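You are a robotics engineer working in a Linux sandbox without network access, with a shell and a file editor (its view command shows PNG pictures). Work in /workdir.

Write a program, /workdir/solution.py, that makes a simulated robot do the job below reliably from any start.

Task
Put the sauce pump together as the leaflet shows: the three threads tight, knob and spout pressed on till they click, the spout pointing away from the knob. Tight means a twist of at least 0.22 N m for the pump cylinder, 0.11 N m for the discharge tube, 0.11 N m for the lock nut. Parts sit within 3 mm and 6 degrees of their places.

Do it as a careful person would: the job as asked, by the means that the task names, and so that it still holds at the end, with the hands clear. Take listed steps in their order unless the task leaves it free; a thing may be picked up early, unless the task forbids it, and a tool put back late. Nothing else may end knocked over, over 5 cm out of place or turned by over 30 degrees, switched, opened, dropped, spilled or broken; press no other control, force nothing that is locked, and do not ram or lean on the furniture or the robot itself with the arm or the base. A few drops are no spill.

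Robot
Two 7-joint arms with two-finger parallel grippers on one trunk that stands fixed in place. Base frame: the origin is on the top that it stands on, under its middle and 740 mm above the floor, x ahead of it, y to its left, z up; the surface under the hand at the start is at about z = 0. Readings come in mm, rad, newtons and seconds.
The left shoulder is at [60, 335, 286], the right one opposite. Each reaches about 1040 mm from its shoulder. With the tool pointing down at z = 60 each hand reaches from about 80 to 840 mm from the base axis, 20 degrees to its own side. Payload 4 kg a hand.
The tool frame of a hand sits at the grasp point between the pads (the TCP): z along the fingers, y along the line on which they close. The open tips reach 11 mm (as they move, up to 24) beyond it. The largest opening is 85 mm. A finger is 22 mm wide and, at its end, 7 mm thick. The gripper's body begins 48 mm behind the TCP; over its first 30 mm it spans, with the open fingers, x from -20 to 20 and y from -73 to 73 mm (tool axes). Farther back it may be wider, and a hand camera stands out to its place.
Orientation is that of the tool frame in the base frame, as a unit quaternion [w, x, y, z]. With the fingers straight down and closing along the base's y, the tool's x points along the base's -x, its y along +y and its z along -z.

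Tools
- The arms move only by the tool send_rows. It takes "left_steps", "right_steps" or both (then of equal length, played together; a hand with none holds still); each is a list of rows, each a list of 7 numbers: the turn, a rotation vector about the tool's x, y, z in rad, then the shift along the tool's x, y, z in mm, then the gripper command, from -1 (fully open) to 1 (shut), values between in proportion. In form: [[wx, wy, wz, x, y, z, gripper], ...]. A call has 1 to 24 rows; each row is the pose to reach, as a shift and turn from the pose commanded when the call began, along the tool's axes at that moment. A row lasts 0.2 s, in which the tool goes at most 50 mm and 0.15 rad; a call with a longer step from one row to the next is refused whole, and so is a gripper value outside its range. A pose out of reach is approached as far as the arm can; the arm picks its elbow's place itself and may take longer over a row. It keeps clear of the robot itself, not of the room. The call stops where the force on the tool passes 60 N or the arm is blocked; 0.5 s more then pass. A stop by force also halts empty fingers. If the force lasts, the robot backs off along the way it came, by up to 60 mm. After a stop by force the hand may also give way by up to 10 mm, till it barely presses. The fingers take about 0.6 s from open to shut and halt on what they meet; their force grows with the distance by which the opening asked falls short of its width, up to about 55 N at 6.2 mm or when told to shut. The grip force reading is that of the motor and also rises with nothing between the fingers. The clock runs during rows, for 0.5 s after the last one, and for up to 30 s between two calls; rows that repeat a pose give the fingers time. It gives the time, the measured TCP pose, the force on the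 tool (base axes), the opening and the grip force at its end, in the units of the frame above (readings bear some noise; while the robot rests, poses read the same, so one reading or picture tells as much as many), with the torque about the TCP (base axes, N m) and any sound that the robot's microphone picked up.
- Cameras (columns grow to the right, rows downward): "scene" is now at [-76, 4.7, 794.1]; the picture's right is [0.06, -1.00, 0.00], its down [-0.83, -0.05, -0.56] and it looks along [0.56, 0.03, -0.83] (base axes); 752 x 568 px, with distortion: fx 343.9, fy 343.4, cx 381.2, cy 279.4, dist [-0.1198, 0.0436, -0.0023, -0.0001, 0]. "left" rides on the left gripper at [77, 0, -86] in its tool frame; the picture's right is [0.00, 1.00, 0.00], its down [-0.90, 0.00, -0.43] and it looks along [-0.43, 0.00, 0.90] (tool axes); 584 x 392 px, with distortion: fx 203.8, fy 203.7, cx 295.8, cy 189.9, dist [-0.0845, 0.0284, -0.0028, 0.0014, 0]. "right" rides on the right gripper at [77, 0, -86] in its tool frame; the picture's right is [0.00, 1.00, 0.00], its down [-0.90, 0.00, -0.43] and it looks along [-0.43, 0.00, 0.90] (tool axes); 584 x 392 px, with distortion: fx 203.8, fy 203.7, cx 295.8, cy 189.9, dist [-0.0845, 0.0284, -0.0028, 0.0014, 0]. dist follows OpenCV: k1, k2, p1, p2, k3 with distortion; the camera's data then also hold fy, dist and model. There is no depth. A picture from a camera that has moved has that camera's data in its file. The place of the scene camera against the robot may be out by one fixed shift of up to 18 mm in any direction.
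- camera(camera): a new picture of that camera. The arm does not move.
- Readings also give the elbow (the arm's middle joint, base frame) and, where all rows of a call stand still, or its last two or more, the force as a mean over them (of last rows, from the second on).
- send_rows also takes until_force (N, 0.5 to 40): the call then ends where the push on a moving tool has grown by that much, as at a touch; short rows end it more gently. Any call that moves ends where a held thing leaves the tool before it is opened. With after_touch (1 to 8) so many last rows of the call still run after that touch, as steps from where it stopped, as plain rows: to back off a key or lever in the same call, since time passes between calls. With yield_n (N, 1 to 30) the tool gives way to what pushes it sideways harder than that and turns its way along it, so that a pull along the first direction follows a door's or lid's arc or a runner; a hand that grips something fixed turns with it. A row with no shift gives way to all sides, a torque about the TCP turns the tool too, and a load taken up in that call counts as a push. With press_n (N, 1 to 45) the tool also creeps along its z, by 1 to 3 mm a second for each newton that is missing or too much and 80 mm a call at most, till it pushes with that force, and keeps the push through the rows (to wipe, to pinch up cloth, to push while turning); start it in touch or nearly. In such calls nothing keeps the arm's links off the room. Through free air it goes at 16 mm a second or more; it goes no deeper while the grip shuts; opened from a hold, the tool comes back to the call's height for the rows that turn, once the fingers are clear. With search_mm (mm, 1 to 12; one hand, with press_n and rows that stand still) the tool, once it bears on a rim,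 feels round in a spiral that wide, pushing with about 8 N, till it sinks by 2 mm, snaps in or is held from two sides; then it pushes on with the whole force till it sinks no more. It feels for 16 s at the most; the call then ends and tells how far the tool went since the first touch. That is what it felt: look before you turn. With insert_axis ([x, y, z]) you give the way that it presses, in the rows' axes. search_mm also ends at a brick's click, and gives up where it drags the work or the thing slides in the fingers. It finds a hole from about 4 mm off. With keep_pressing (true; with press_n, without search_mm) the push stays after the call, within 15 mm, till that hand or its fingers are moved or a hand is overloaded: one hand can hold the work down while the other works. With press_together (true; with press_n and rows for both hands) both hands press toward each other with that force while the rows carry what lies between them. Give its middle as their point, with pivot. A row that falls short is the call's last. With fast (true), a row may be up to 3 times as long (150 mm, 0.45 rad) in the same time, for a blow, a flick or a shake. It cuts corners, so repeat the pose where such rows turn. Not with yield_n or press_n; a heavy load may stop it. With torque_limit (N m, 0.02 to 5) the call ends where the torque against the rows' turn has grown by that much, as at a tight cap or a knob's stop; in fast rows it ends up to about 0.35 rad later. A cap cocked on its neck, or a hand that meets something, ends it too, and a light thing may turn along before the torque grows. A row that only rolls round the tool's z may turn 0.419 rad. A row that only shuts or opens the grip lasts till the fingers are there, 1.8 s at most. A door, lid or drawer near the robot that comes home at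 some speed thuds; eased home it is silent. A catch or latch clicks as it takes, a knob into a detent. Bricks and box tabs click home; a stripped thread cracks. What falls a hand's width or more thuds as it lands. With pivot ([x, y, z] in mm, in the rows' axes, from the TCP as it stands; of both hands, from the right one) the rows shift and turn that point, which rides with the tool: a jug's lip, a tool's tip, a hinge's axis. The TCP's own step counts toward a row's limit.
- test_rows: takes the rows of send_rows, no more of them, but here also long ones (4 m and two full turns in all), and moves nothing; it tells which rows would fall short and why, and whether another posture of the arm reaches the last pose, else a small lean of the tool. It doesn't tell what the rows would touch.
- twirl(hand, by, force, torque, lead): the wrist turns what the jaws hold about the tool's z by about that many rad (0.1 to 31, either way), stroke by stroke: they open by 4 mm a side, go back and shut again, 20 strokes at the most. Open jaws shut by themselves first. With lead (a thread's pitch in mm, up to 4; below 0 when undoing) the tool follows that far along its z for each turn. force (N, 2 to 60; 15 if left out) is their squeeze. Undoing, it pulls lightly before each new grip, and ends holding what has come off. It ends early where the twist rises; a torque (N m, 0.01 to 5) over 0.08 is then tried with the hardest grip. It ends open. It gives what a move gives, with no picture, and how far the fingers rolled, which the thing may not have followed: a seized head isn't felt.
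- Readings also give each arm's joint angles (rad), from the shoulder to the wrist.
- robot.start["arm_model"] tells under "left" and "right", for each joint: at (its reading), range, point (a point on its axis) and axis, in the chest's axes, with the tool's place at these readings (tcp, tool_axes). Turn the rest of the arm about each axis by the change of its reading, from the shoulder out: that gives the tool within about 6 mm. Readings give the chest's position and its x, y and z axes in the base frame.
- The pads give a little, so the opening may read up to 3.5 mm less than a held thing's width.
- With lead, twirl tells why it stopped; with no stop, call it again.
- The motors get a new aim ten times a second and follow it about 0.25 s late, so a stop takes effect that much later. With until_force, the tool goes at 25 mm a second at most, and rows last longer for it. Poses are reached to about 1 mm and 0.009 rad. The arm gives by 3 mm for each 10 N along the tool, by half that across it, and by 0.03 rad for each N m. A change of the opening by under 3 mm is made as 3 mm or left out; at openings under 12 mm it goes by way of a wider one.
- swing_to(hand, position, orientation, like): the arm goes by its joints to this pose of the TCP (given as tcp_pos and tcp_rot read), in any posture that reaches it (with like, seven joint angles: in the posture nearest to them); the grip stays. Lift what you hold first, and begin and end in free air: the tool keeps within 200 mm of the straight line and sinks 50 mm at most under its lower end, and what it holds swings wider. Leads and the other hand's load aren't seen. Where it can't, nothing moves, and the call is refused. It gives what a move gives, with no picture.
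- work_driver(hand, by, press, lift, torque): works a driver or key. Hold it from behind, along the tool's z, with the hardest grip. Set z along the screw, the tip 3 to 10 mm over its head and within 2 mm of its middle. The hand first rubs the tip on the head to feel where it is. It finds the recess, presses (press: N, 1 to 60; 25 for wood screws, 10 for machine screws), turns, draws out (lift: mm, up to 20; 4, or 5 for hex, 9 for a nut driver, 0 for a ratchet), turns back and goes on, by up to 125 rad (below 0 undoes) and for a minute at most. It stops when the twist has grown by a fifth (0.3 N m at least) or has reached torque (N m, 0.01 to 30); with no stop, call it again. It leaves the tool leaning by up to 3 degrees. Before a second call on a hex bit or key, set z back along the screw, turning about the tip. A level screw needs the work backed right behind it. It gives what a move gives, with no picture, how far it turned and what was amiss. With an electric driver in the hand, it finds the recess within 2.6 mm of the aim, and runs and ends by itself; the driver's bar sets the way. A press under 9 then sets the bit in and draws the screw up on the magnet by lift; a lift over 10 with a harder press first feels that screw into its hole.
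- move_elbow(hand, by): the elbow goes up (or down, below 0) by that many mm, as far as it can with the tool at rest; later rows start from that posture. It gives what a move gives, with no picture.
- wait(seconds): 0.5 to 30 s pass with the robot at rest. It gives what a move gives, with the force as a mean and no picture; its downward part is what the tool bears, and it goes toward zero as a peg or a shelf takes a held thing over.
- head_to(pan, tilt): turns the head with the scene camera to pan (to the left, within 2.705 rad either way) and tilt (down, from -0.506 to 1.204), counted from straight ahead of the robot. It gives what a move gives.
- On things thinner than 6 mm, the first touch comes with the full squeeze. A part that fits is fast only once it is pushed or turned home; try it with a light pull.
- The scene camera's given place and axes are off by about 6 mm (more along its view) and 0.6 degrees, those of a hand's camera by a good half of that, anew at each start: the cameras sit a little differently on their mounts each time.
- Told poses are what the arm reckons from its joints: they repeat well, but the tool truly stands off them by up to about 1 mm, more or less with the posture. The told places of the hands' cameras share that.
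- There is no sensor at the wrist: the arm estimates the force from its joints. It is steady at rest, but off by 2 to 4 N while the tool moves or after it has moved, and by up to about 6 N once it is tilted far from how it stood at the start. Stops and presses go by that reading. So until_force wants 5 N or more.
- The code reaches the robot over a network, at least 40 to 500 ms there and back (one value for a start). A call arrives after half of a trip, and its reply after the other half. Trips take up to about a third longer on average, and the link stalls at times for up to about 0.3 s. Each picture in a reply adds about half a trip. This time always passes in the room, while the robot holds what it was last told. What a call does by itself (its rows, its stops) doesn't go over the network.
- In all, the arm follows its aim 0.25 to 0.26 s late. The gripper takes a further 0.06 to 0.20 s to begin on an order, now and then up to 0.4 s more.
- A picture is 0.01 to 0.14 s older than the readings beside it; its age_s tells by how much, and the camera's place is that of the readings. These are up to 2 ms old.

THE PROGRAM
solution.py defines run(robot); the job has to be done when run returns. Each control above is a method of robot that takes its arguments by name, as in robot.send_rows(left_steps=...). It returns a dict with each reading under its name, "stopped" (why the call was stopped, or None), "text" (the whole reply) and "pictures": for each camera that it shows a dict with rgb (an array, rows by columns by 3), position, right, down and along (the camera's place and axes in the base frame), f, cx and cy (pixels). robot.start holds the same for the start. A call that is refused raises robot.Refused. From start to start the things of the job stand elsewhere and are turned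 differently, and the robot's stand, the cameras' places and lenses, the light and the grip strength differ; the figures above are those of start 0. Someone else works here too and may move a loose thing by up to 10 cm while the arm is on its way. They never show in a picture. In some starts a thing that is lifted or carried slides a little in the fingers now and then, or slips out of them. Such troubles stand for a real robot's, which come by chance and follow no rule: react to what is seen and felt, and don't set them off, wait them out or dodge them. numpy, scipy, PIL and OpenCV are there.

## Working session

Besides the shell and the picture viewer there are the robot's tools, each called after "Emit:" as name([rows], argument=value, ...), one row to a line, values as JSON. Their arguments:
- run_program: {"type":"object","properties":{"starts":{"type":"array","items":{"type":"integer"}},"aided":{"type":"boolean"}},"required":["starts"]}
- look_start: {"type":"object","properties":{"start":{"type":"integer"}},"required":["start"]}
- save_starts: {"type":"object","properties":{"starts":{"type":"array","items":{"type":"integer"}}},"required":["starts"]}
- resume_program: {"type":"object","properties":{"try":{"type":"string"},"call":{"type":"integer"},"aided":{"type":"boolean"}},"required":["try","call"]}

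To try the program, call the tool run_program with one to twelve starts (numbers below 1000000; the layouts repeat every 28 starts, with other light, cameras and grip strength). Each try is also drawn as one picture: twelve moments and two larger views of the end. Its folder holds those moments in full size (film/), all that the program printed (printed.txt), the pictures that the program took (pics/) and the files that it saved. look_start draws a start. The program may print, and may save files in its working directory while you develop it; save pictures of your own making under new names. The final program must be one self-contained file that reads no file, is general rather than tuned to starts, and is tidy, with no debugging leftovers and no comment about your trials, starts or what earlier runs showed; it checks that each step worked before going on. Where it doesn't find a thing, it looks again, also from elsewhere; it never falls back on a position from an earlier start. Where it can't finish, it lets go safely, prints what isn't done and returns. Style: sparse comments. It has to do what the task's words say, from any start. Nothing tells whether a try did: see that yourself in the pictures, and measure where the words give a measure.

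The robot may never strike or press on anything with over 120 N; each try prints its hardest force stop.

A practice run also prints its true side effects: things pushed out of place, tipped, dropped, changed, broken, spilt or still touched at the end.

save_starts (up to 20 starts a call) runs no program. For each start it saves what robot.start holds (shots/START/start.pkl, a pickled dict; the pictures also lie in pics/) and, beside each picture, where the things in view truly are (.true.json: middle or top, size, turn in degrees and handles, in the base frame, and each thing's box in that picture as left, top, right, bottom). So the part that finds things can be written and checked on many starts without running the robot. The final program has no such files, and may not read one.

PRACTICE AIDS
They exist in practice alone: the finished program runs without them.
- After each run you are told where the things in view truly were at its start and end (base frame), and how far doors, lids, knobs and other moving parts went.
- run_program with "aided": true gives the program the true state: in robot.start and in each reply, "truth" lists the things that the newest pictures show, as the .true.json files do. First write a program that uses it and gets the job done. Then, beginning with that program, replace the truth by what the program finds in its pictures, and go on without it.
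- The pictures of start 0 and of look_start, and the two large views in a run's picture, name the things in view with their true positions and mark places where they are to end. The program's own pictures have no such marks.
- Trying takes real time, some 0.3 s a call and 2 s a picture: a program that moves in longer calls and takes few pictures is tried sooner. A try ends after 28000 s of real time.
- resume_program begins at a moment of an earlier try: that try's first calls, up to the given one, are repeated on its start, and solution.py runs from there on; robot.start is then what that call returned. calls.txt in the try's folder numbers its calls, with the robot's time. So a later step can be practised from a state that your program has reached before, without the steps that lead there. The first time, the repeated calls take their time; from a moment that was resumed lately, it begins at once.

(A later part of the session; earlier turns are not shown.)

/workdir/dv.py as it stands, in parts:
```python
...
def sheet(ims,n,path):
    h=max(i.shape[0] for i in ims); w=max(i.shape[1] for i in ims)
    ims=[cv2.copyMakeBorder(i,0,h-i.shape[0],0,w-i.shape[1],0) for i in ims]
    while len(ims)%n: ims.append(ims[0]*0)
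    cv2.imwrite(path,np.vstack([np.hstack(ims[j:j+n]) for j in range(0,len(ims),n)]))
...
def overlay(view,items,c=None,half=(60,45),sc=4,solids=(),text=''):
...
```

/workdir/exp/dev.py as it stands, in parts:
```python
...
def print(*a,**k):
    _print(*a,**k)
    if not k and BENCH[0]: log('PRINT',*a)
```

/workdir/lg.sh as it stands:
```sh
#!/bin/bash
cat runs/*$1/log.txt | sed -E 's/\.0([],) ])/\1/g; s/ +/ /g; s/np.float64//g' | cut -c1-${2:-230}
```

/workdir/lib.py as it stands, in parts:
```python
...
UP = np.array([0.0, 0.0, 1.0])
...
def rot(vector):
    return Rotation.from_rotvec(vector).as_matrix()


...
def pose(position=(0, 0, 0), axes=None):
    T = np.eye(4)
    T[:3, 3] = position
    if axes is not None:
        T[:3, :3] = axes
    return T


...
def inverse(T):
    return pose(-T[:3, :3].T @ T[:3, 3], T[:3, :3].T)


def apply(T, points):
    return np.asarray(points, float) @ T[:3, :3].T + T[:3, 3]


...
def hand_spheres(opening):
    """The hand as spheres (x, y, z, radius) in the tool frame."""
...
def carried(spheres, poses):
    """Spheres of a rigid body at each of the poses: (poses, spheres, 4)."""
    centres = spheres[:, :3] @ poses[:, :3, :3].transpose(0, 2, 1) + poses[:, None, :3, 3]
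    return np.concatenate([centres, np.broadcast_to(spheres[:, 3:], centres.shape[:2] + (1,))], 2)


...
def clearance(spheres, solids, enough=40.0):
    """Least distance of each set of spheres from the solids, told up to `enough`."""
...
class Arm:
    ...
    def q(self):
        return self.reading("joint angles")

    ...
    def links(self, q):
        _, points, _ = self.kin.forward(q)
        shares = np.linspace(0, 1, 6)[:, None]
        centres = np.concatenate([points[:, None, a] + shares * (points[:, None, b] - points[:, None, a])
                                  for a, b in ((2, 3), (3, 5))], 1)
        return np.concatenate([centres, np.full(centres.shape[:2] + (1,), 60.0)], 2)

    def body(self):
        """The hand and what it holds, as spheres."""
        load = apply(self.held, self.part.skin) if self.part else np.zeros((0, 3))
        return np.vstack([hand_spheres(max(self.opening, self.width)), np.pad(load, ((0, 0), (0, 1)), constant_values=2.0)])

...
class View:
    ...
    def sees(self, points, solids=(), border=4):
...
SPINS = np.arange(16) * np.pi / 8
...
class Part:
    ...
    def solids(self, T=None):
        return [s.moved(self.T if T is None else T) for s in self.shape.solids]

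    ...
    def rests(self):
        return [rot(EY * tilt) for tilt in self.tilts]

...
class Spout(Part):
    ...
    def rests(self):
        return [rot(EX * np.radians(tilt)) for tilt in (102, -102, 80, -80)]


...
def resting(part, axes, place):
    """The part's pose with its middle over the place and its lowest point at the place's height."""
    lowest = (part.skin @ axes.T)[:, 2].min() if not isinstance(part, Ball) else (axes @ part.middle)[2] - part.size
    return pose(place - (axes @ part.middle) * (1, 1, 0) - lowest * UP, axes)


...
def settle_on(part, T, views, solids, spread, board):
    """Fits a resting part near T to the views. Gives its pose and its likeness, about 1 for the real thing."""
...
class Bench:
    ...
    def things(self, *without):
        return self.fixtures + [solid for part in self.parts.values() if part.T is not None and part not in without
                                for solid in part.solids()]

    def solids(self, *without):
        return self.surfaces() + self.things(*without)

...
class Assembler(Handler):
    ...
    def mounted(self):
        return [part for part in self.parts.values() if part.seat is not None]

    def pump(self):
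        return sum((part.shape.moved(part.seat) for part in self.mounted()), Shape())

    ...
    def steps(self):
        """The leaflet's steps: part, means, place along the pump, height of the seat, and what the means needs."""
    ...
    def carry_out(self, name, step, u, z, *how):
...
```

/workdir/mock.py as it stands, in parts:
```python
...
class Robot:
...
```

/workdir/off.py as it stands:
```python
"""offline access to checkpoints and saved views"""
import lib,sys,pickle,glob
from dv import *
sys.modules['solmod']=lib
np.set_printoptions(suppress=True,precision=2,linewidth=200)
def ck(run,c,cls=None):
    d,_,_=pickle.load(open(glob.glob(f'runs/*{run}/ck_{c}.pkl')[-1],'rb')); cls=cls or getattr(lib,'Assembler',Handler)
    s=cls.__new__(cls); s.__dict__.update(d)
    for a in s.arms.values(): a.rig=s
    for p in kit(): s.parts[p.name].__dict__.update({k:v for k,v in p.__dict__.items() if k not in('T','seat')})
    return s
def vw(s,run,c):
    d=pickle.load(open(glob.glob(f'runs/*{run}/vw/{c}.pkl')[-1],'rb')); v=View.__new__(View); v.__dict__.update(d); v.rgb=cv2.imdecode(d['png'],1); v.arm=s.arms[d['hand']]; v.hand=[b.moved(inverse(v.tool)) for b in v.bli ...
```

View /workdir/v/a.png

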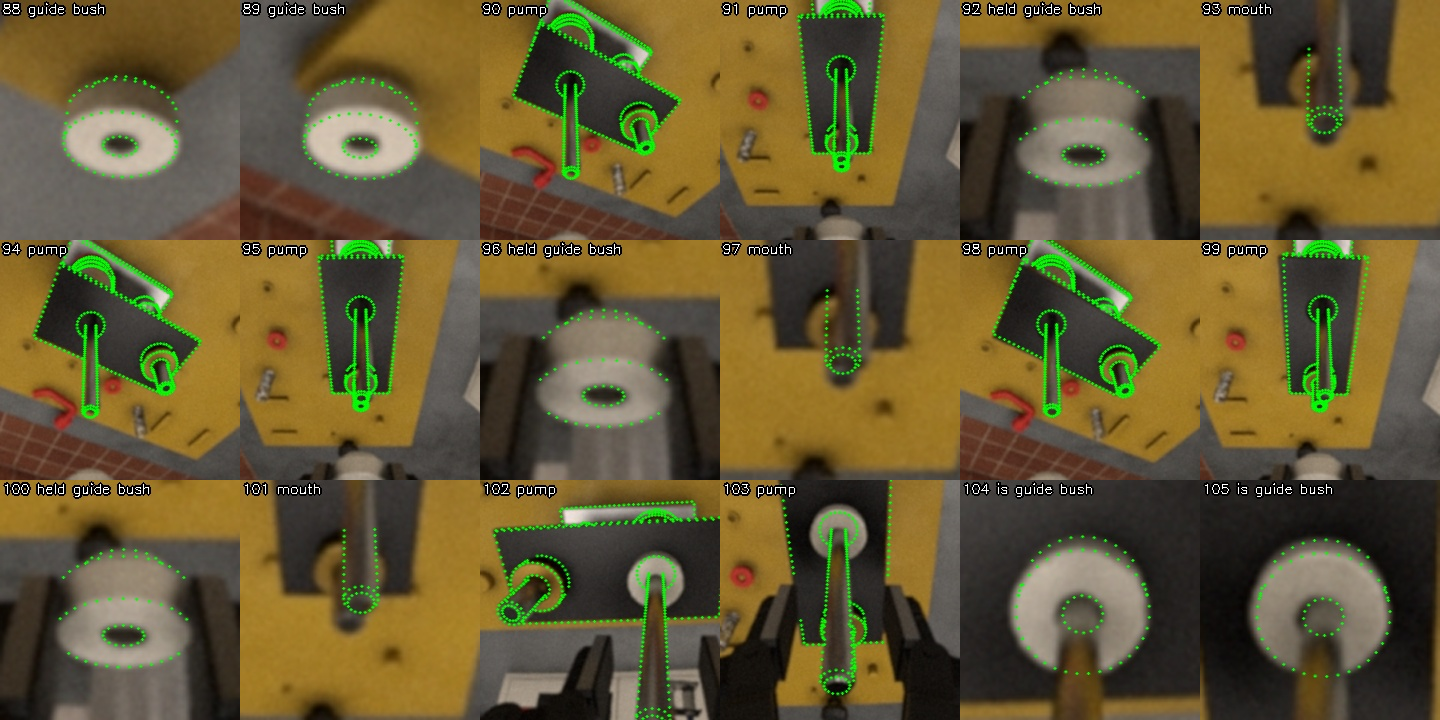

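```bash
cd /workdir && ./lg.sh 048_start15 200 | sed -n '/checkpoint seal/,/checkpoint discharge/p' | grep -v "stroke 1[0-9]" | cut -c1-260; echo; ./lg.sh 048_start15 200 | grep " pump .*sup" | sed -E 's/.*sup/sup/' | cut -c1-45 | tr '\n' ';'
```

```text
[247s c133] === checkpoint seal
[247s c133] plan cylinder 0.7s left to [192. -30. 12.] t0 w 40.6 pitch 90 tool tilt 1 -> 90 from [-141.7 91.2 33. ] t 91.1
[267s c141] examine cylinder 0.2s True [-140.9 90.9 32.5] t 90.4 like 0.95 th [30, 31]
[274s c145] taken cylinder width 39.6/40.6 now 39.6 grip 41.9
[279s c146] PRINT cylinder: the left arm found no way to [365. 157. 110.]
[284s c148] held cylinder 0.62 d [-0.44 0.1 -0.27] [ 0. -0.4 -0.5] end [-68.32 0.38 11.8 ] th 32
[298s c159] search 2.0s 3 views; missing []
[298s c159] plan cylinder 0.7s left to [192. -30. 12.] t0 w 40.6 pitch 60 tool tilt 31 -> 60 from [95.1 55.5 32.4] t 90.6
[309s c165] examine cylinder 0.2s True [94.7 55.6 33.2] t 89 like 0.83 th [33, 34]
[318s c171] taken cylinder width 39.6/40.6 now 39.6 grip 42.1
[322s c173] held cylinder 0.62 d [-0.01 -0.22 0.38] [ 0. 1. -0.] end [43.52 -0.25 35.63] th 35
[328s c177] plan cylinder 0.3s right final w 40.6 pitch 0 tool tilt 0 -> 0 from [192. -30. 54.3] t 0.0
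[348s c185] examine cylinder 0.2s True [191.3 -30.4 54.3] t 0 like 0.84 th [36, 37]
[358s c191] taken cylinder width 40.7/40.6 now 40.7 grip 42.4
[364s c195] pump 0.2s sup 0.59 moved 0.7 [-0. -0.4] -0.6 [38, 39]
[364s c195] held cylinder 0.62 d [-0.65 0.03 -0.31] [-0.1 -0.9 -0. ] end [-0.22 0.31 80.58] th 40
[364s c195] mouth off (tool) [ 0.33 0.76 -0.01] [41]
[371s c202] probe cylinder sunk 0.2/2 end [-23.8 1.1 37.8] F [-0. 0. 2.] ERR -0 -0 tilt 0 z [37, 122] tgtilt 0
[375s c203] stroke 7 z 117.7 F [-4. -1. 11.] M 0.06 w 40.7 
[379s c207] fast True
[473s c260] stroke 7 z 112.3 F [-2. -1. 14.] M 0.04 w 40 
[495s c288] tighten True need 0.28 -0.02 0.09 0.15 0.07 0.07 0.07 0.17 0.03 0.05 -0.11 0.09 0.07 0.05 0.14 0.05 0.27 0.52 0.21 0.39 0.44 0.36 0.43 0.18 0.14 0.14 0.69 0.72 [('ge plate', [205.9, -135.9
[507s c296] pump 1.0s sup 0.45 moved 5.7 [-2.6 -5.5] -9.8 [42, 43]
[507s c296] inspect cylinder like 1.04 d [ 0.7 -0.2 -0.4] rot [-0.1 0.2 -0. ] [44, 45]
[507s c297] [('cylinder', [-24.4, -1.1, 73], -115, 0, [31, 116]), ('ump body', [-1.1, -6.1, 25], 125, 0, [12, 38])]
[507s c297] === checkpoint cylinder
[507s c297] plan discharge tube 1.3s right to [84. 54. 12.] t0 w 23.4 pitch 75 tool tilt 18 -> 75 from [ 17.8 -77.1 25. ] t 92.6
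[522s c303] examine discharge tube 0.2s True [ 17.7 -77.4 24.7] t 92 like 0.92 th [46, 47]
[532s c310] taken discharge tube width 23.7/23.4 now 23.7 grip 42.2
[540s c313] held discharge tube 0.47 d [0.13 0.12 0.62] [ 0.1 1.2 -0.2] end [80.94 -0.01 40.53] th 48
[545s c317] plan discharge tube 0.4s right final w 23.4 pitch 0 tool tilt 0 -> 0 from [84. 54. 79.5] t 0.0
[554s c322] examine discharge tube 0.2s True [84.6 53.9 79.5] t 0 like 0.96 th [49, 50]
[562s c328] taken discharge tube width 23.7/23.4 now 23.7 grip 41.9
[569s c332] pump 0.3s sup 0.60 moved 0.4 [-2.4 -5.8] -9.8 [51, 52]
[569s c332] held discharge tube 0.54 d [-0.36 -0.55 -0.07] [ 0.9 0.2 -0. ] end [-0.32 -1.24 98.83] th 53
[569s c332] mouth off (tool) [ 0.13 -0.44 0. ] [54]
[578s c341] probe discharge tube sunk 5.9/7 end [39.1 0.2 32.1] F [-4. -1. 6.] ERR 0.2 -0.2 tilt 0 z [32, 167] tgtilt 0
[582s c342] stroke 9 z 130.1 F [-4. -0. 12.] M 0.06 w 23.7 
[587s c346] fast True
[590s c347] stroke 8 z 129.3 F [-6. -1. 11.] M 0.06 w 23.7 
[665s c389] stroke 9 z 125.7 F [-4. -1. 15.] M 0.10 w 24.1 
[672s c399] tighten True need 0.17 0.09 0.21 0.13 0.12 0.2 0.16 0.26 0.38 0.37 [('ge plate', [205.9, -135.9, 24], 135, 0, [21, 26]), ('rge tube', [35.7, -16.1, 94], -89, 0, [26, 161]), ('ump body', [-
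[682s c406] pump 0.2s sup 0.51 moved 2.9 [-3. -8.7] -11.5 [55, 56]
[682s c406] inspect discharge tube like 1.32 d [ 0.5 -0.5 -1.3] rot [-0.3 0.1 0. ] [57, 58]
[682s c407] [('rge tube', [35.7, -16.1, 94], -89, 0, [26, 161]), ('ump body', [-1.1, -8.9, 25], 123, 0, [12, 38])]
[682s c407] === checkpoint discharge tube

sup 0.47 moved 1.2 [ 0.4 -1.1] -0.5 [2, 3];sup 0.50 moved 0.1 [ 0.3 -1.1] -0.3 [6, 7];sup 0.47 moved 0.9 [-0.4 -0.5] 0.6 [12, 13];sup 0.48 moved 0.3 [-0.6 -0.6] -0.8 [16, 17];sup 0.50 moved 0.7 [ 0.1 -0.8] -0.6 [22, 23];sup 0.49 moved 0.4 [ 0.5 -0.9] -0.1 [26, 27];sup 0.59 moved 0.7 [-0. -0.4] -0.6 [38, 39];sup 0.45 moved 5.7 [-2.6 -5.5] -9.8 [42, 43];sup 0.60 moved 0.4 [-2.4 -5.8] -9.8 [51, 52];sup 0.51 moved 2.9 [-3. -8.7] -11.5 [55, 56];sup 0.67 moved 0.7 [-2.3 -8.9] -12 [61, 62];sup 0.64 moved 0.3 [-2.6 -8.8] -11.9 [65, 66];sup 0.60 moved 0.5 [-2.9 -9.3] -11.5 [71, 72];sup 0.22 moved 0.5 [-3.3 -9. ] -11.8 [75, 76];sup 0.60 moved 0.4 [-3.4 -9.3] -11.7 [81, 82];sup 0.46 moved 0.6 [-3.1 -9.8] -12.3 [85, 86];sup 0.57 moved 1.6 [-1.7 -9.2] -12.3 [91, 92];sup 0.47 moved 0.8 [-2.4 -8.8] -12.5 [95, 96];sup 0.65 moved 1.5 [ -2.4 -10.2] -12.3 [101, ;sup 0.56 moved 0.4 [-2.2 -9.9] -12.5 [105, 10;sup 0.58 moved 0.8 [ -2.3 -10.6] -12.3 [111, ;sup 0.54 moved 0.9 [-2.5 -9.8] -12.3 [115, 11;sup 0.62 moved 0.6 [ -2.2 -10.3] -12.2 [121, ;sup 0.55 moved 0.6 [-1.8 -9.9] -12.2 [125, 12;sup 0.58 moved 0.5 [ -2.2 -10.1] -12.2 [131, ;sup 0.55 moved 0.1 [ -2.3 -10.1] -12.2 [135, ;sup 0.63 moved 0.2 [ -2.5 -10.1] -12.1 [141, ;sup 0.45 moved 0.5 [ -2. -10.2] -12.2 [145, 1;
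```

```bash
cd /workdir && ./lg.sh 048_start23 200 | sed -n '/checkpoint knob/,$p'; echo; ./lg.sh 048_start19 200 | sed -n '/checkpoint lock nut/,/checkpoint guide/p' | head -40;  ./lg.sh 048_start19 1200 | head -3
```

```text
[1877s c1007] === checkpoint knob
[1877s c1007] plan spout 16.5s right to [-168.6 -21. 26.8] t102 w 11.8 pitch 102 tool tilt 2 -> 0 from [229.2 4.7 22.3] t 102.5
[1905s c1012] examine spout 0.1s True [229.2 3.3 22.5] t 102.5 like 1.01 th [156, 157]
[1913s c1016] taken spout width 12.0/11.8 now 12 grip 29.6
[1913s c1017] > send_rows {} heard: thud, thud | stopped in row 12 (right hand): the held thing left the tool; 
[1918s c1017] PRINT spout: the spout slipped from the fingers
[1935s c1027] > swing_to {'hand': 'right'} 
[1942s c1029] search 1.8s 3 views; missing []
[1942s c1029] plan spout 16.0s right to [164. -6.3 26.8] t102 w 11.8 pitch 102 tool tilt 15 -> 0 from [ -37.7 -110.3 22. ] t 86.7
[1969s c1034] examine spout 0.1s True [ -36.9 -110.4 22. ] t 87.5 like 0.95 th [158, 159]
[1978s c1038] taken spout width 12.0/11.8 now 12 grip 30.2
[1978s c1039] > send_rows {} stopped in row 5 (right hand): the held thing left the tool; 
[1980s c1039] PRINT spout: the spout slipped from the fingers
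[2004s c1050] search 1.5s 3 views; missing []
[2004s c1050] plan spout 15.9s left to [-129. 17.4 26.8] t102 w 11.8 pitch 102 tool tilt 12 -> 0 from [ 10.7 -95.6 22.7] t 89.8
[2031s c1055] examine spout 0.1s True [ 10.6 -95.4 22.5] t 91.4 like 0.97 th [160, 161]
[2041s c1061] taken spout width 12.0/11.8 now 12 grip 30.2
[2049s c1064] held spout 0.58 d [-0.35 0.6 -0.02] [0. 0.9 0.3] end [-26.53 -41.11 13.27] th 162
[2057s c1068] plan spout 0.3s left final w 21.6 pitch 50 tool tilt 52 -> 50 from [-132. 54. 21.7] t 102.0
[2065s c1073] examine spout 0.1s True [-132.7 55. 21.3] t 102.1 like 0.82 th [163, 164]
[2076s c1079] taken spout width 22.0/21.6 now 22 grip 47.4
[2097s c1085] pump 2.1s sup 0.43 moved 18.6 [ 0.8 12.1] -16.3 [165, 166]
[2110s c1090] pump 2.1s sup 0.40 moved 0.6 [ 0.5 11.5] -15.5 [167, 168]
[2110s c1090] held spout 0.61 d [-0.24 -0.19 -0.33] [-0.1 0.2 0.1] end [-2.44 -0.16 26.73] th 169
[2110s c1090] mouth off (tool) [ 0.17 -0.91 0.21] [170]
[2119s c1094] probe spout sunk 0.1/6 end [ 39. -0. 161.] F [-1. -1. 2.] ERR -0.9 2.4 tilt 0 z [161, 212] tgtilt 0
[2129s c1102] probe spout sunk 0.2/6 end [ 37.9 1.2 161. ] F [-0. -1. 2.] ERR 0.5 2.7 tilt 0 z [161, 212] tgtilt 0
[2138s c1110] probe spout sunk 0.1/6 end [ 38.4 -1.2 161. ] F [-0. -1. 3.] ERR -1.7 2.9 tilt 0 z [161, 212] tgtilt 0
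[2146s c1116] probe spout sunk -0.1/6 end [ 37.3 0.1 161.1] F [-0. 0. 2.] ERR -1.2 3.7 tilt 0 z [161, 212] tgtilt 0
[2157s c1125] probe spout sunk 7.3/6 end [ 40.2 0.5 153.7] F [-2. 1. 2.] ERR -0.5 1 tilt 0 z [154, 205] tgtilt 0
[2173s c1136] > send_rows {} heard: snap
[2176s c1138] push 170.4:2 168.4:2 166.0:2 165.5:2 165.3:7 165.2:10 165.1:16 165.0:18 164.8:22 164.6:25 163.6:27 lowest 159.1 w 22 CLICK [('ump knob', [-19.9, 17.1, 223.9], 76, 0, [209, 240]), ('mp sp
[2188s c1144] pump 1.8s sup 0.44 moved 0.5 [ 0.9 11.2] -17.1 [171, 172]
[2188s c1144] inspect spout like 0.95 d [0.7 0.6 2.1] rot [-0.4 -0.3 1.5] [173, 174]
[2188s c1145] [('plunger', [-19.9, 17.1, 133.9], -140, 0, [50, 218]), ('ge plate', [2.8, 11.5, 118.9], 117, 0, [116, 121]), ('mp spout', [66.4, -6.9, 170.9], 119, 0, [145, 196]), ('ump body', [2.8, 11
[2188s c1145] === checkpoint spout
[2188s c1145] PRINT DONE

[1203s c683] === checkpoint lock nut
[1257s c710] search 4.9s 10 views; missing ['guide bush']
[1312s c734] search 5.0s 9 views; missing ['guide bush']
[1312s c734] PRINT guide bush: the guide bush is not to be found
[1372s c760] search 5.5s 10 views; missing ['guide bush']
[1430s c784] search 4.8s 9 views; missing ['guide bush']
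[1430s c784] PRINT guide bush: the guide bush is not to be found
[1489s c810] search 4.8s 10 views; missing ['guide bush']
[1547s c834] search 4.6s 9 views; missing ['guide bush']
[1547s c834] PRINT guide bush: the guide bush is not to be found
[1610s c861] search 4.8s 10 views; missing ['guide bush']
[1667s c885] search 4.4s 9 views; missing ['guide bush']
[1667s c885] PRINT guide bush: the guide bush is not to be found
[1730s c911] search 5.7s 10 views; missing []
[1730s c911] plan guide bush 16.7s right to [-126.7 -23.3 26. ] t90 w 28 pitch 90 tool tilt 22 -> 0 from [-304.2 39.6 13.9] t 89.9
[1773s c919] examine guide bush 0.8s True [-303.6 38.8 13.7] t 91.1 like 0.76 th [89, 90]
[1783s c925] taken guide bush width 26.7/28 now 26.7 grip 18.5
[1786s c927] held guide bush 0.52 d [-0.52 0.1 0.04] [-0. 0.8 0. ] end [-10.66 0.06 20.74] th 91
[1792s c931] plan guide bush 19.0s right final w 28 pitch 25 tool tilt 65 -> 25 from [-132. -18. 26.] t 90.0
[1820s c935] examine guide bush 0.3s True [-133.9 -20.1 25.4] t 91.7 like 0.94 th [92]
[1831s c940] taken guide bush width 28.1/28 now 28.1 grip 18.0
[1846s c945] pump 0.4s sup 0.51 moved 0.6 [-6.1 -2.8] -4 [93, 94]
[1846s c945] held guide bush 0.63 d [-0.71 -0.05 0.19] [ 0.1 -2.2 -0. ] end [ 3.84 -0.02 32.25] th 95
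[1846s c945] mouth off (tool) [ 0.67 -0.3 -0.31] [96]
[1863s c955] probe guide bush sunk 90.3/88.5 end [-24.7 0.5 128.2] F [ 1. -2. -2.] ERR -0.3 -0.9 tilt 1 z [129, 144] tgtilt 0
[1870s c963] probe guide bush sunk 3.7/2.5 end [-23.8 -0. 117.3] F [ 2. -1. -2.] ERR 0 0 tilt 1 z [117, 133] tgtilt 0
[1882s c969] pump 1.4s sup 0.46 moved 0.7 [-6. -3.5] -4 [97, 98]
[1882s c969] inspect guide bush like 0.92 d [-0.5 0.5 0.1] rot [ 0.3 -0.1 -0. ] [99, 100]
[1882s c970] [('plunger', [-30.7, -0.8, 133.8], -74, 0, [50, 218]), ('ge plate', [-6, -2.9, 118.8], 131, 0, [116, 121]), ('ide bush', [-30.7, -0.8, 123.8], 161, 0, [116, 131]), ('ump body', [-5.3, -2.
[1882s c970] === checkpoint guide bush
[77s c34] search 12.8s 10 views; missing ['guide bush']
[126s c46] bearings 17.7s [485.74 -10.84 0.18] [array([-2.87, -2.23, 1.32]), array([2.65, 1.31, 5.13])]
[126s c46] body [ 0 0 25] t0 | white ball [-80 48 23] t0 | blue ball [112 38 19] t0 | seal [-130 -105 23] t1 | cylinder [-145 -15 33] t90 | discharge tube [ -31 -188 24] t82 | plunger [-140 -177 96] t1 | bridge plate [ 205 -135 24] t1 | lock nut [125 -5 18] t0 | first collar [-258 -55 23] t0 | second collar [-258 -120 22] t0 | spring [-268 -3 37] t1 | washer [ 60 -105 23] t1 | knob [218 -54 28] t0 | spout [177 74 21] t96
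```

```bash
cd /workdir && export OMP_NUM_THREADS=1 OPENBLAS_NUM_THREADS=1 && cat > t_v.py <<'E'
from off import *
import os
run='048_start23'; s=ck(run,1007); ims=[]
for k in sorted(int(f[:-4]) for f in os.listdir(f'runs/{run}/vw') if 1000<int(f[:-4])<1090):
    v=vw(s,run,k); sh=s.pump()
    if v.sees(apply(s.body.T,[(0,0,120)]),(),30).all(): ims.append(overlay(v,[(s.parts['bridge plate'].shape,s.parts['bridge plate'].T)],apply(s.body.T,(0,0,120)),(100,80),1.2,text=str(k)))
sheet(ims,6,'v/a.png')
E
python3 t_v.py; sed -n '1012,1085p' runs/048_start23/calls.txt | cut -c1-110 | head -80
```

```text
1012 1905.2 s camera
1013 1907.3 s send_rows
1014 1910.0 s send_rows
1015 1911.6 s send_rows
1016 1913.3 s send_rows
1017 1917.5 s send_rows
1018 1919.1 s send_rows
1019 1920.8 s send_rows
1020 1922.5 s send_rows
1021 1926.4 s send_rows
1022 1926.8 s camera
1023 1929.2 s send_rows
1024 1929.6 s camera
1025 1931.7 s move_elbow
1026 1934.7 s send_rows
1027 1938.5 s swing_to
1028 1941.7 s send_rows
1029 1942.1 s camera
1030 1961.5 s send_rows
1031 1965.2 s send_rows
1032 1965.6 s camera
1033 1969.4 s send_rows
1034 1969.8 s camera
1035 1971.9 s send_rows
1036 1974.8 s send_rows
1037 1976.1 s send_rows
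1038 1977.8 s send_rows
1039 1979.8 s send_rows
1040 1981.1 s send_rows
1041 1982.8 s send_rows
1042 1989.0 s send_rows
1043 1992.3 s send_rows
1044 1993.4 s send_rows
1045 1998.4 s send_rows
1046 1998.9 s camera
1047 2002.0 s send_rows
1048 2002.4 s camera
1049 2004.4 s send_rows
1050 2004.8 s camera
1051 2023.8 s send_rows
1052 2026.7 s send_rows
1053 2027.2 s camera
1054 2030.8 s send_rows
1055 2031.3 s camera
1056 2033.3 s send_rows
1057 2036.1 s send_rows
1058 2037.2 s send_rows
1059 2038.4 s send_rows
1060 2039.7 s send_rows
1061 2041.4 s send_rows
1062 2048.1 s send_rows
1063 2049.4 s send_rows
1064 2049.8 s camera
1065 2051.6 s send_rows
1066 2053.4 s send_rows
1067 2054.7 s send_rows
1068 2056.6 s send_rows
1069 2059.0 s send_rows
1070 2062.1 s send_rows
1071 2062.5 s camera
1072 2065.2 s send_rows
1073 2065.7 s camera
1074 2067.7 s send_rows
1075 2070.5 s send_rows
1076 2071.6 s send_rows
1077 2072.8 s send_rows
1078 2074.7 s send_rows
1079 2076.4 s send_rows
1080 2085.5 s send_rows
1081 2088.2 s send_rows
1082 2088.6 s camera
1083 2095.9 s send_rows
1084 2097.0 s send_rows
1085 2097.5 s camera
```

View /workdir/v/a.png

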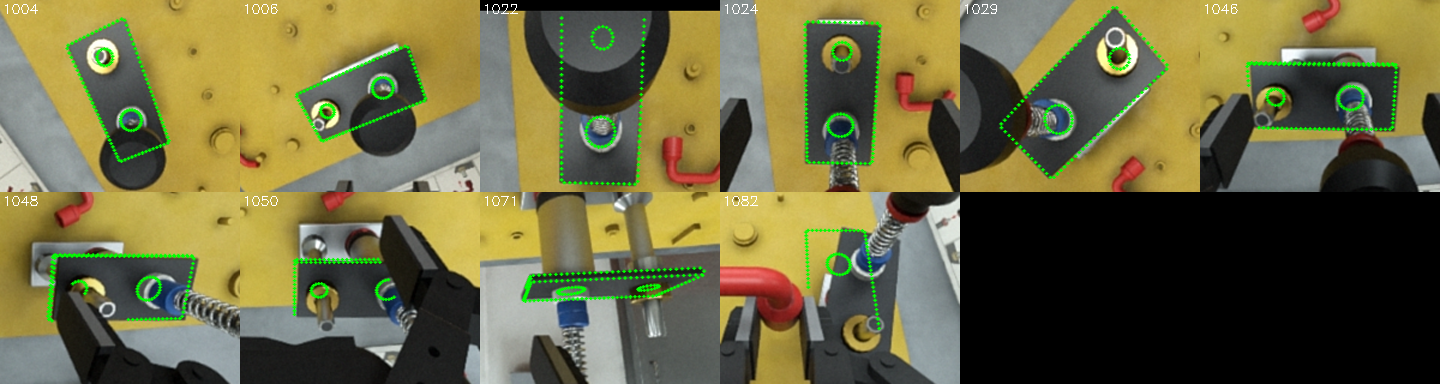

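```bash
cd /workdir && export OMP_NUM_THREADS=1 OPENBLAS_NUM_THREADS=1 && cat > t_v.py <<'E'
from off import *
import os
run='048_start23'; s=ck(run,1007); ims=[]; B=inverse(s.board)
pump=[x for p in s.mounted() for x in p.solids()]
for k in (1064,1071,1073,1082,1085):
    v=vw(s,run,k); T=B@v.tool; print(k,v.arm.name,T[:3,3].round(),'z',T[:3,2].round(2),'x',T[:3,0].round(2),clearance(carried(hand_spheres(70),v.tool[None]),pump))
    ims.append(overlay(v,[(s.pump(),s.body.T)],None,sc=1,text=str(k)))
T=vw(s,run,1073).tool
for d in (0,25,50): print(d,clearance(carried(hand_spheres(34),(T@pose((0,0,d)))[None]),pump,200))
print(s.board, apply(B,(60,335,286)))
sheet(ims,3,'v/a.png')
E
python3 t_v.py; cat runs/048_start23/printed.txt
```

```text
1064 left [-119.   66.   70.] z [-0.01 -0.01 -1.  ] x [-0.71  0.71  0.  ] [33.51]
1071 left [-98.  87. 181.] z [-0.14 -0.77 -0.62] x [ 0.11  0.61 -0.79] [40.]
1073 left [-85.  61.  71.] z [-0.55 -0.56 -0.62] x [ 0.43  0.44 -0.79] [9.62]
1082 left [ 52. -60. 204.] z [-0.76  0.03 -0.65] x [-0.65  0.04  0.76] [25.1]
1085 left [ 88.   8. 200.] z [-0.04 -0.76 -0.65] x [-0.03 -0.65  0.76] [22.12]
0 [19]
25 [14]
50 [7]
[[ -0.71  -0.71   0.   485.06]
 [  0.71  -0.71   0.   -10.82]
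 [  0.     0.     1.     0.05]
 [  0.     0.     0.     1.  ]] [545.11  55.98 285.95]
spout: the spout slipped from the fingers
spout: the spout slipped from the fingers
DONE
```

View /workdir/v/a.png

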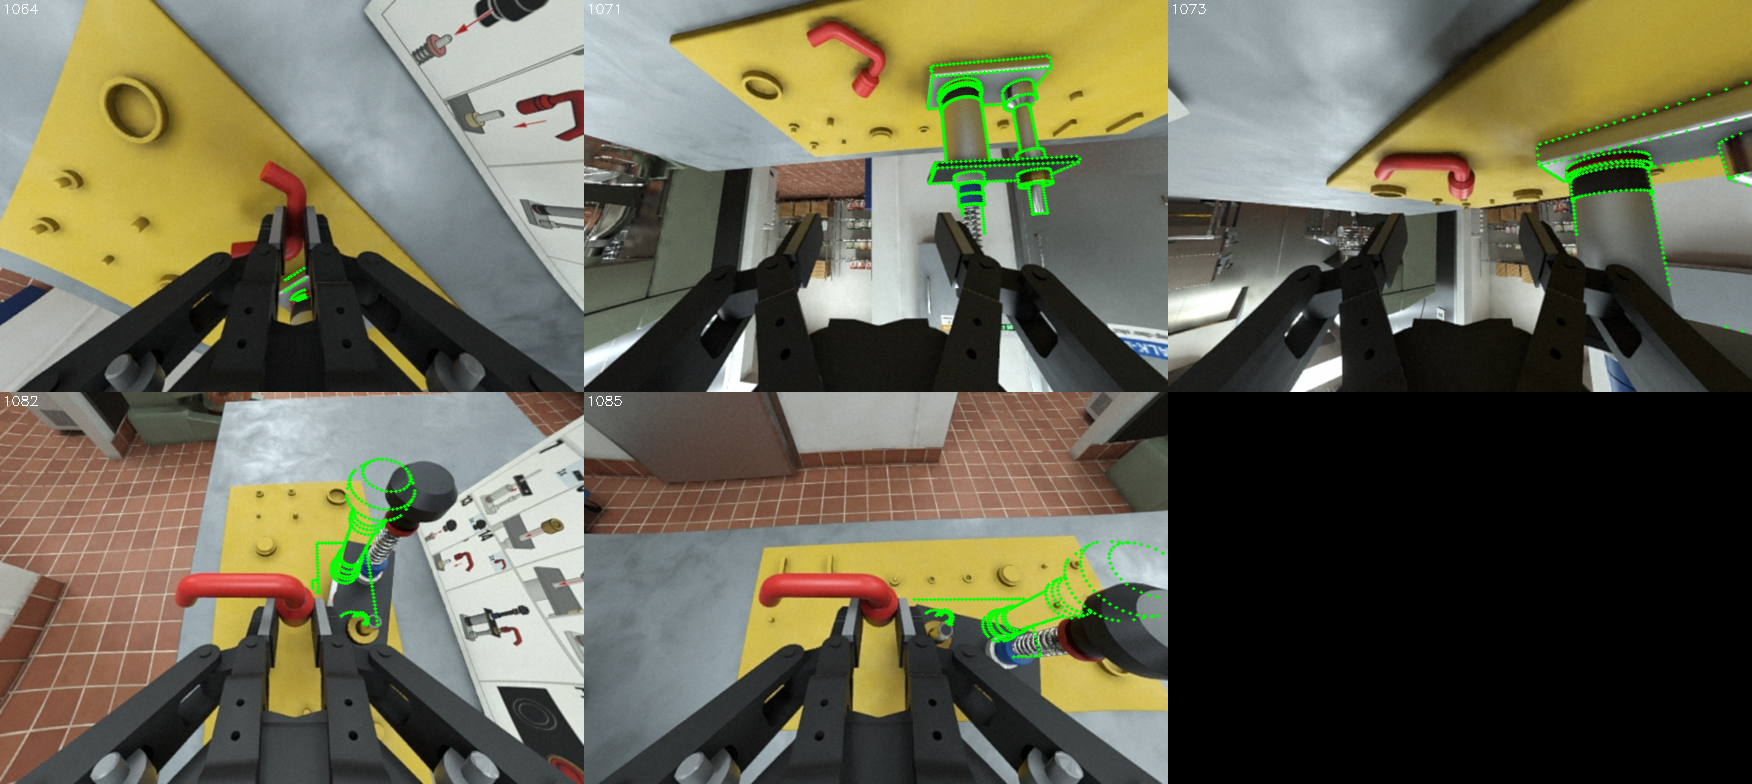

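```bash
cd /workdir && export OMP_NUM_THREADS=1 OPENBLAS_NUM_THREADS=1 && cat > t_v.py <<'E'
from off import *
run='048_start23'; s=ck(run,1007); p=s.parts['spout']; V=[vw(s,run,k) for k in (1071,1073)]; p.T=None
best=max((settle_on(p,resting(p,rot(UP*t)@r,apply(s.board,(-132.7,55,12))),V,s.things(p),3.,s.board) for r in p.rests()[:2] for t in SPINS[::2]),key=lambda f:f[1]); print(best[1]); p.T=best[0]
import mock; from builtins import print
s.robot=mock.Robot(s)
for a in s.arms.values(): a.robot=s.robot
w=mock.Robot.watch; pump=[x for q in s.mounted() for x in q.solids()]; B=inverse(s.board)
def watch(r,a,path,Q):
    c=clearance(carried(a.body(),path),pump,200); l=clearance(a.links(Q),pump,200); k=c.argmin()
    print(a.name,len(path)//2,'hand %.0f link %.0f'%(c.min(),l.min()),'at',apply(B,path[k][:3,3]).round(),'end',apply(B,path[-1][:3,3]).round())
    if len(path)>30 and a.part: print(c.round())
mock.Robot.watch=watch
s.carry_out(*s.steps()[-1]); print(mock.OUT)
E
python3 t_v.py
```

```text
0.822057004234025
right 24 hand 42 link 200 at [-15.  19. 305.] end [-310.  369.  377.]
right 2 hand 200 link 200 at [-311.  378.  378.] end [-314.  406.  380.]
left 1 hand 200 link 200 at [ 457. -195.  350.] end [ 457. -195.  350.]
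left 24 hand 174 link 200 at [ 104. -168.  380.] end [ 104. -168.  380.]
left 18 hand 22 link 200 at [-66.  14. 293.] end [-98.  87. 181.]
left 7 hand 9 link 182 at [-86.  61.  71.] end [-86.  61.  71.]
left 1 hand 7 link 181 at [-89.  59.  68.] end [-89.  59.  68.]
left 6 hand 7 link 147 at [-114.   34.   41.] end [-114.   34.   41.]
left 1 hand 7 link 147 at [-114.   34.   41.] end [-114.   34.   41.]
left 4 hand -4 link 147 at [-114.   34.   71.] end [-114.   34.   71.]
left 24 hand 1 link 167 at [-101.   46.   84.] end [132.  28. 298.]
[  1   8  19  25  30  40  36  37  44  53  62  76  75  75  71  67  64  61  58  55  52  49  47  45  44  43  43  43  44  45  47  50  53  57  61  66  70  74  78  82  87  92  98 103 109 115 121 127]
left 18 hand 31 link 200 at [ 72.  35. 198.] end [ 72.  35. 198.]
[133 140 146 151 156 161 166 172 176 181 185 190 194 198 200 200 200 200 200 200 200 200 200 200 200 200 200 181 160 139 118  98  79  62  46  31]
left 13 hand 32 link 200 at [ 90.   8. 198.] end [ 90.   8. 198.]
left 4 hand 10 link 200 at [ 57.   9. 196.] end [ 38.  10. 194.]
left 1 hand 3 link 200 at [ 38.  10. 174.] end [ 38.  10. 174.]
left 1 hand 1 link 200 at [ 38.  10. 162.] end [ 38.  10. 162.]
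left 1 hand 8 link 200 at [ 38.  10. 162.] end [ 38.  10. 162.]
left 4 hand 12 link 200 at [ 38.  15. 166.] end [ 40.  48. 194.]
left 14 hand 29 link 200 at [ 41.  46. 234.] end [ 62. -10. 236.]
left 12 hand 14 link 200 at [ 39.  16. 236.] end [ 38.  17. 236.]
left 18 hand 22 link 200 at [ 50.  11. 240.] end [ 457. -195.  350.]
right 1 hand 200 link 200 at [-314.  406.  380.] end [-314.  406.  380.]
right 18 hand 27 link 200 at [ 15.  18. 288.] end [ 37.  -8. 241.]
right 1 hand 28 link 200 at [ 37.  -8. 211.] end [ 37.  -8. 211.]
right 1 hand 28 link 200 at [ 37.  -8. 211.] end [ 37.  -8. 211.]
right 11 hand 4 link 200 at [ 37.  -8. 189.] end [ 37.  -8. 189.]
right 1 hand 4 link 200 at [ 37.  -8. 190.] end [ 37.  -8. 190.]
right 1 hand 7 link 200 at [ 37.  -8. 192.] end [ 37.  -8. 194.]
right 1 hand 13 link 200 at [ 37.  -8. 194.] end [ 37.  -8. 194.]
right 1 hand 28 link 200 at [ 37.  -8. 217.] end [ 37.  -8. 239.]
right 12 hand 15 link 200 at [ 38.  16. 237.] end [ 38.  17. 236.]
right 12 hand 16 link 200 at [ 39.  16. 236.] end [ 62. -10. 236.]
[]
```

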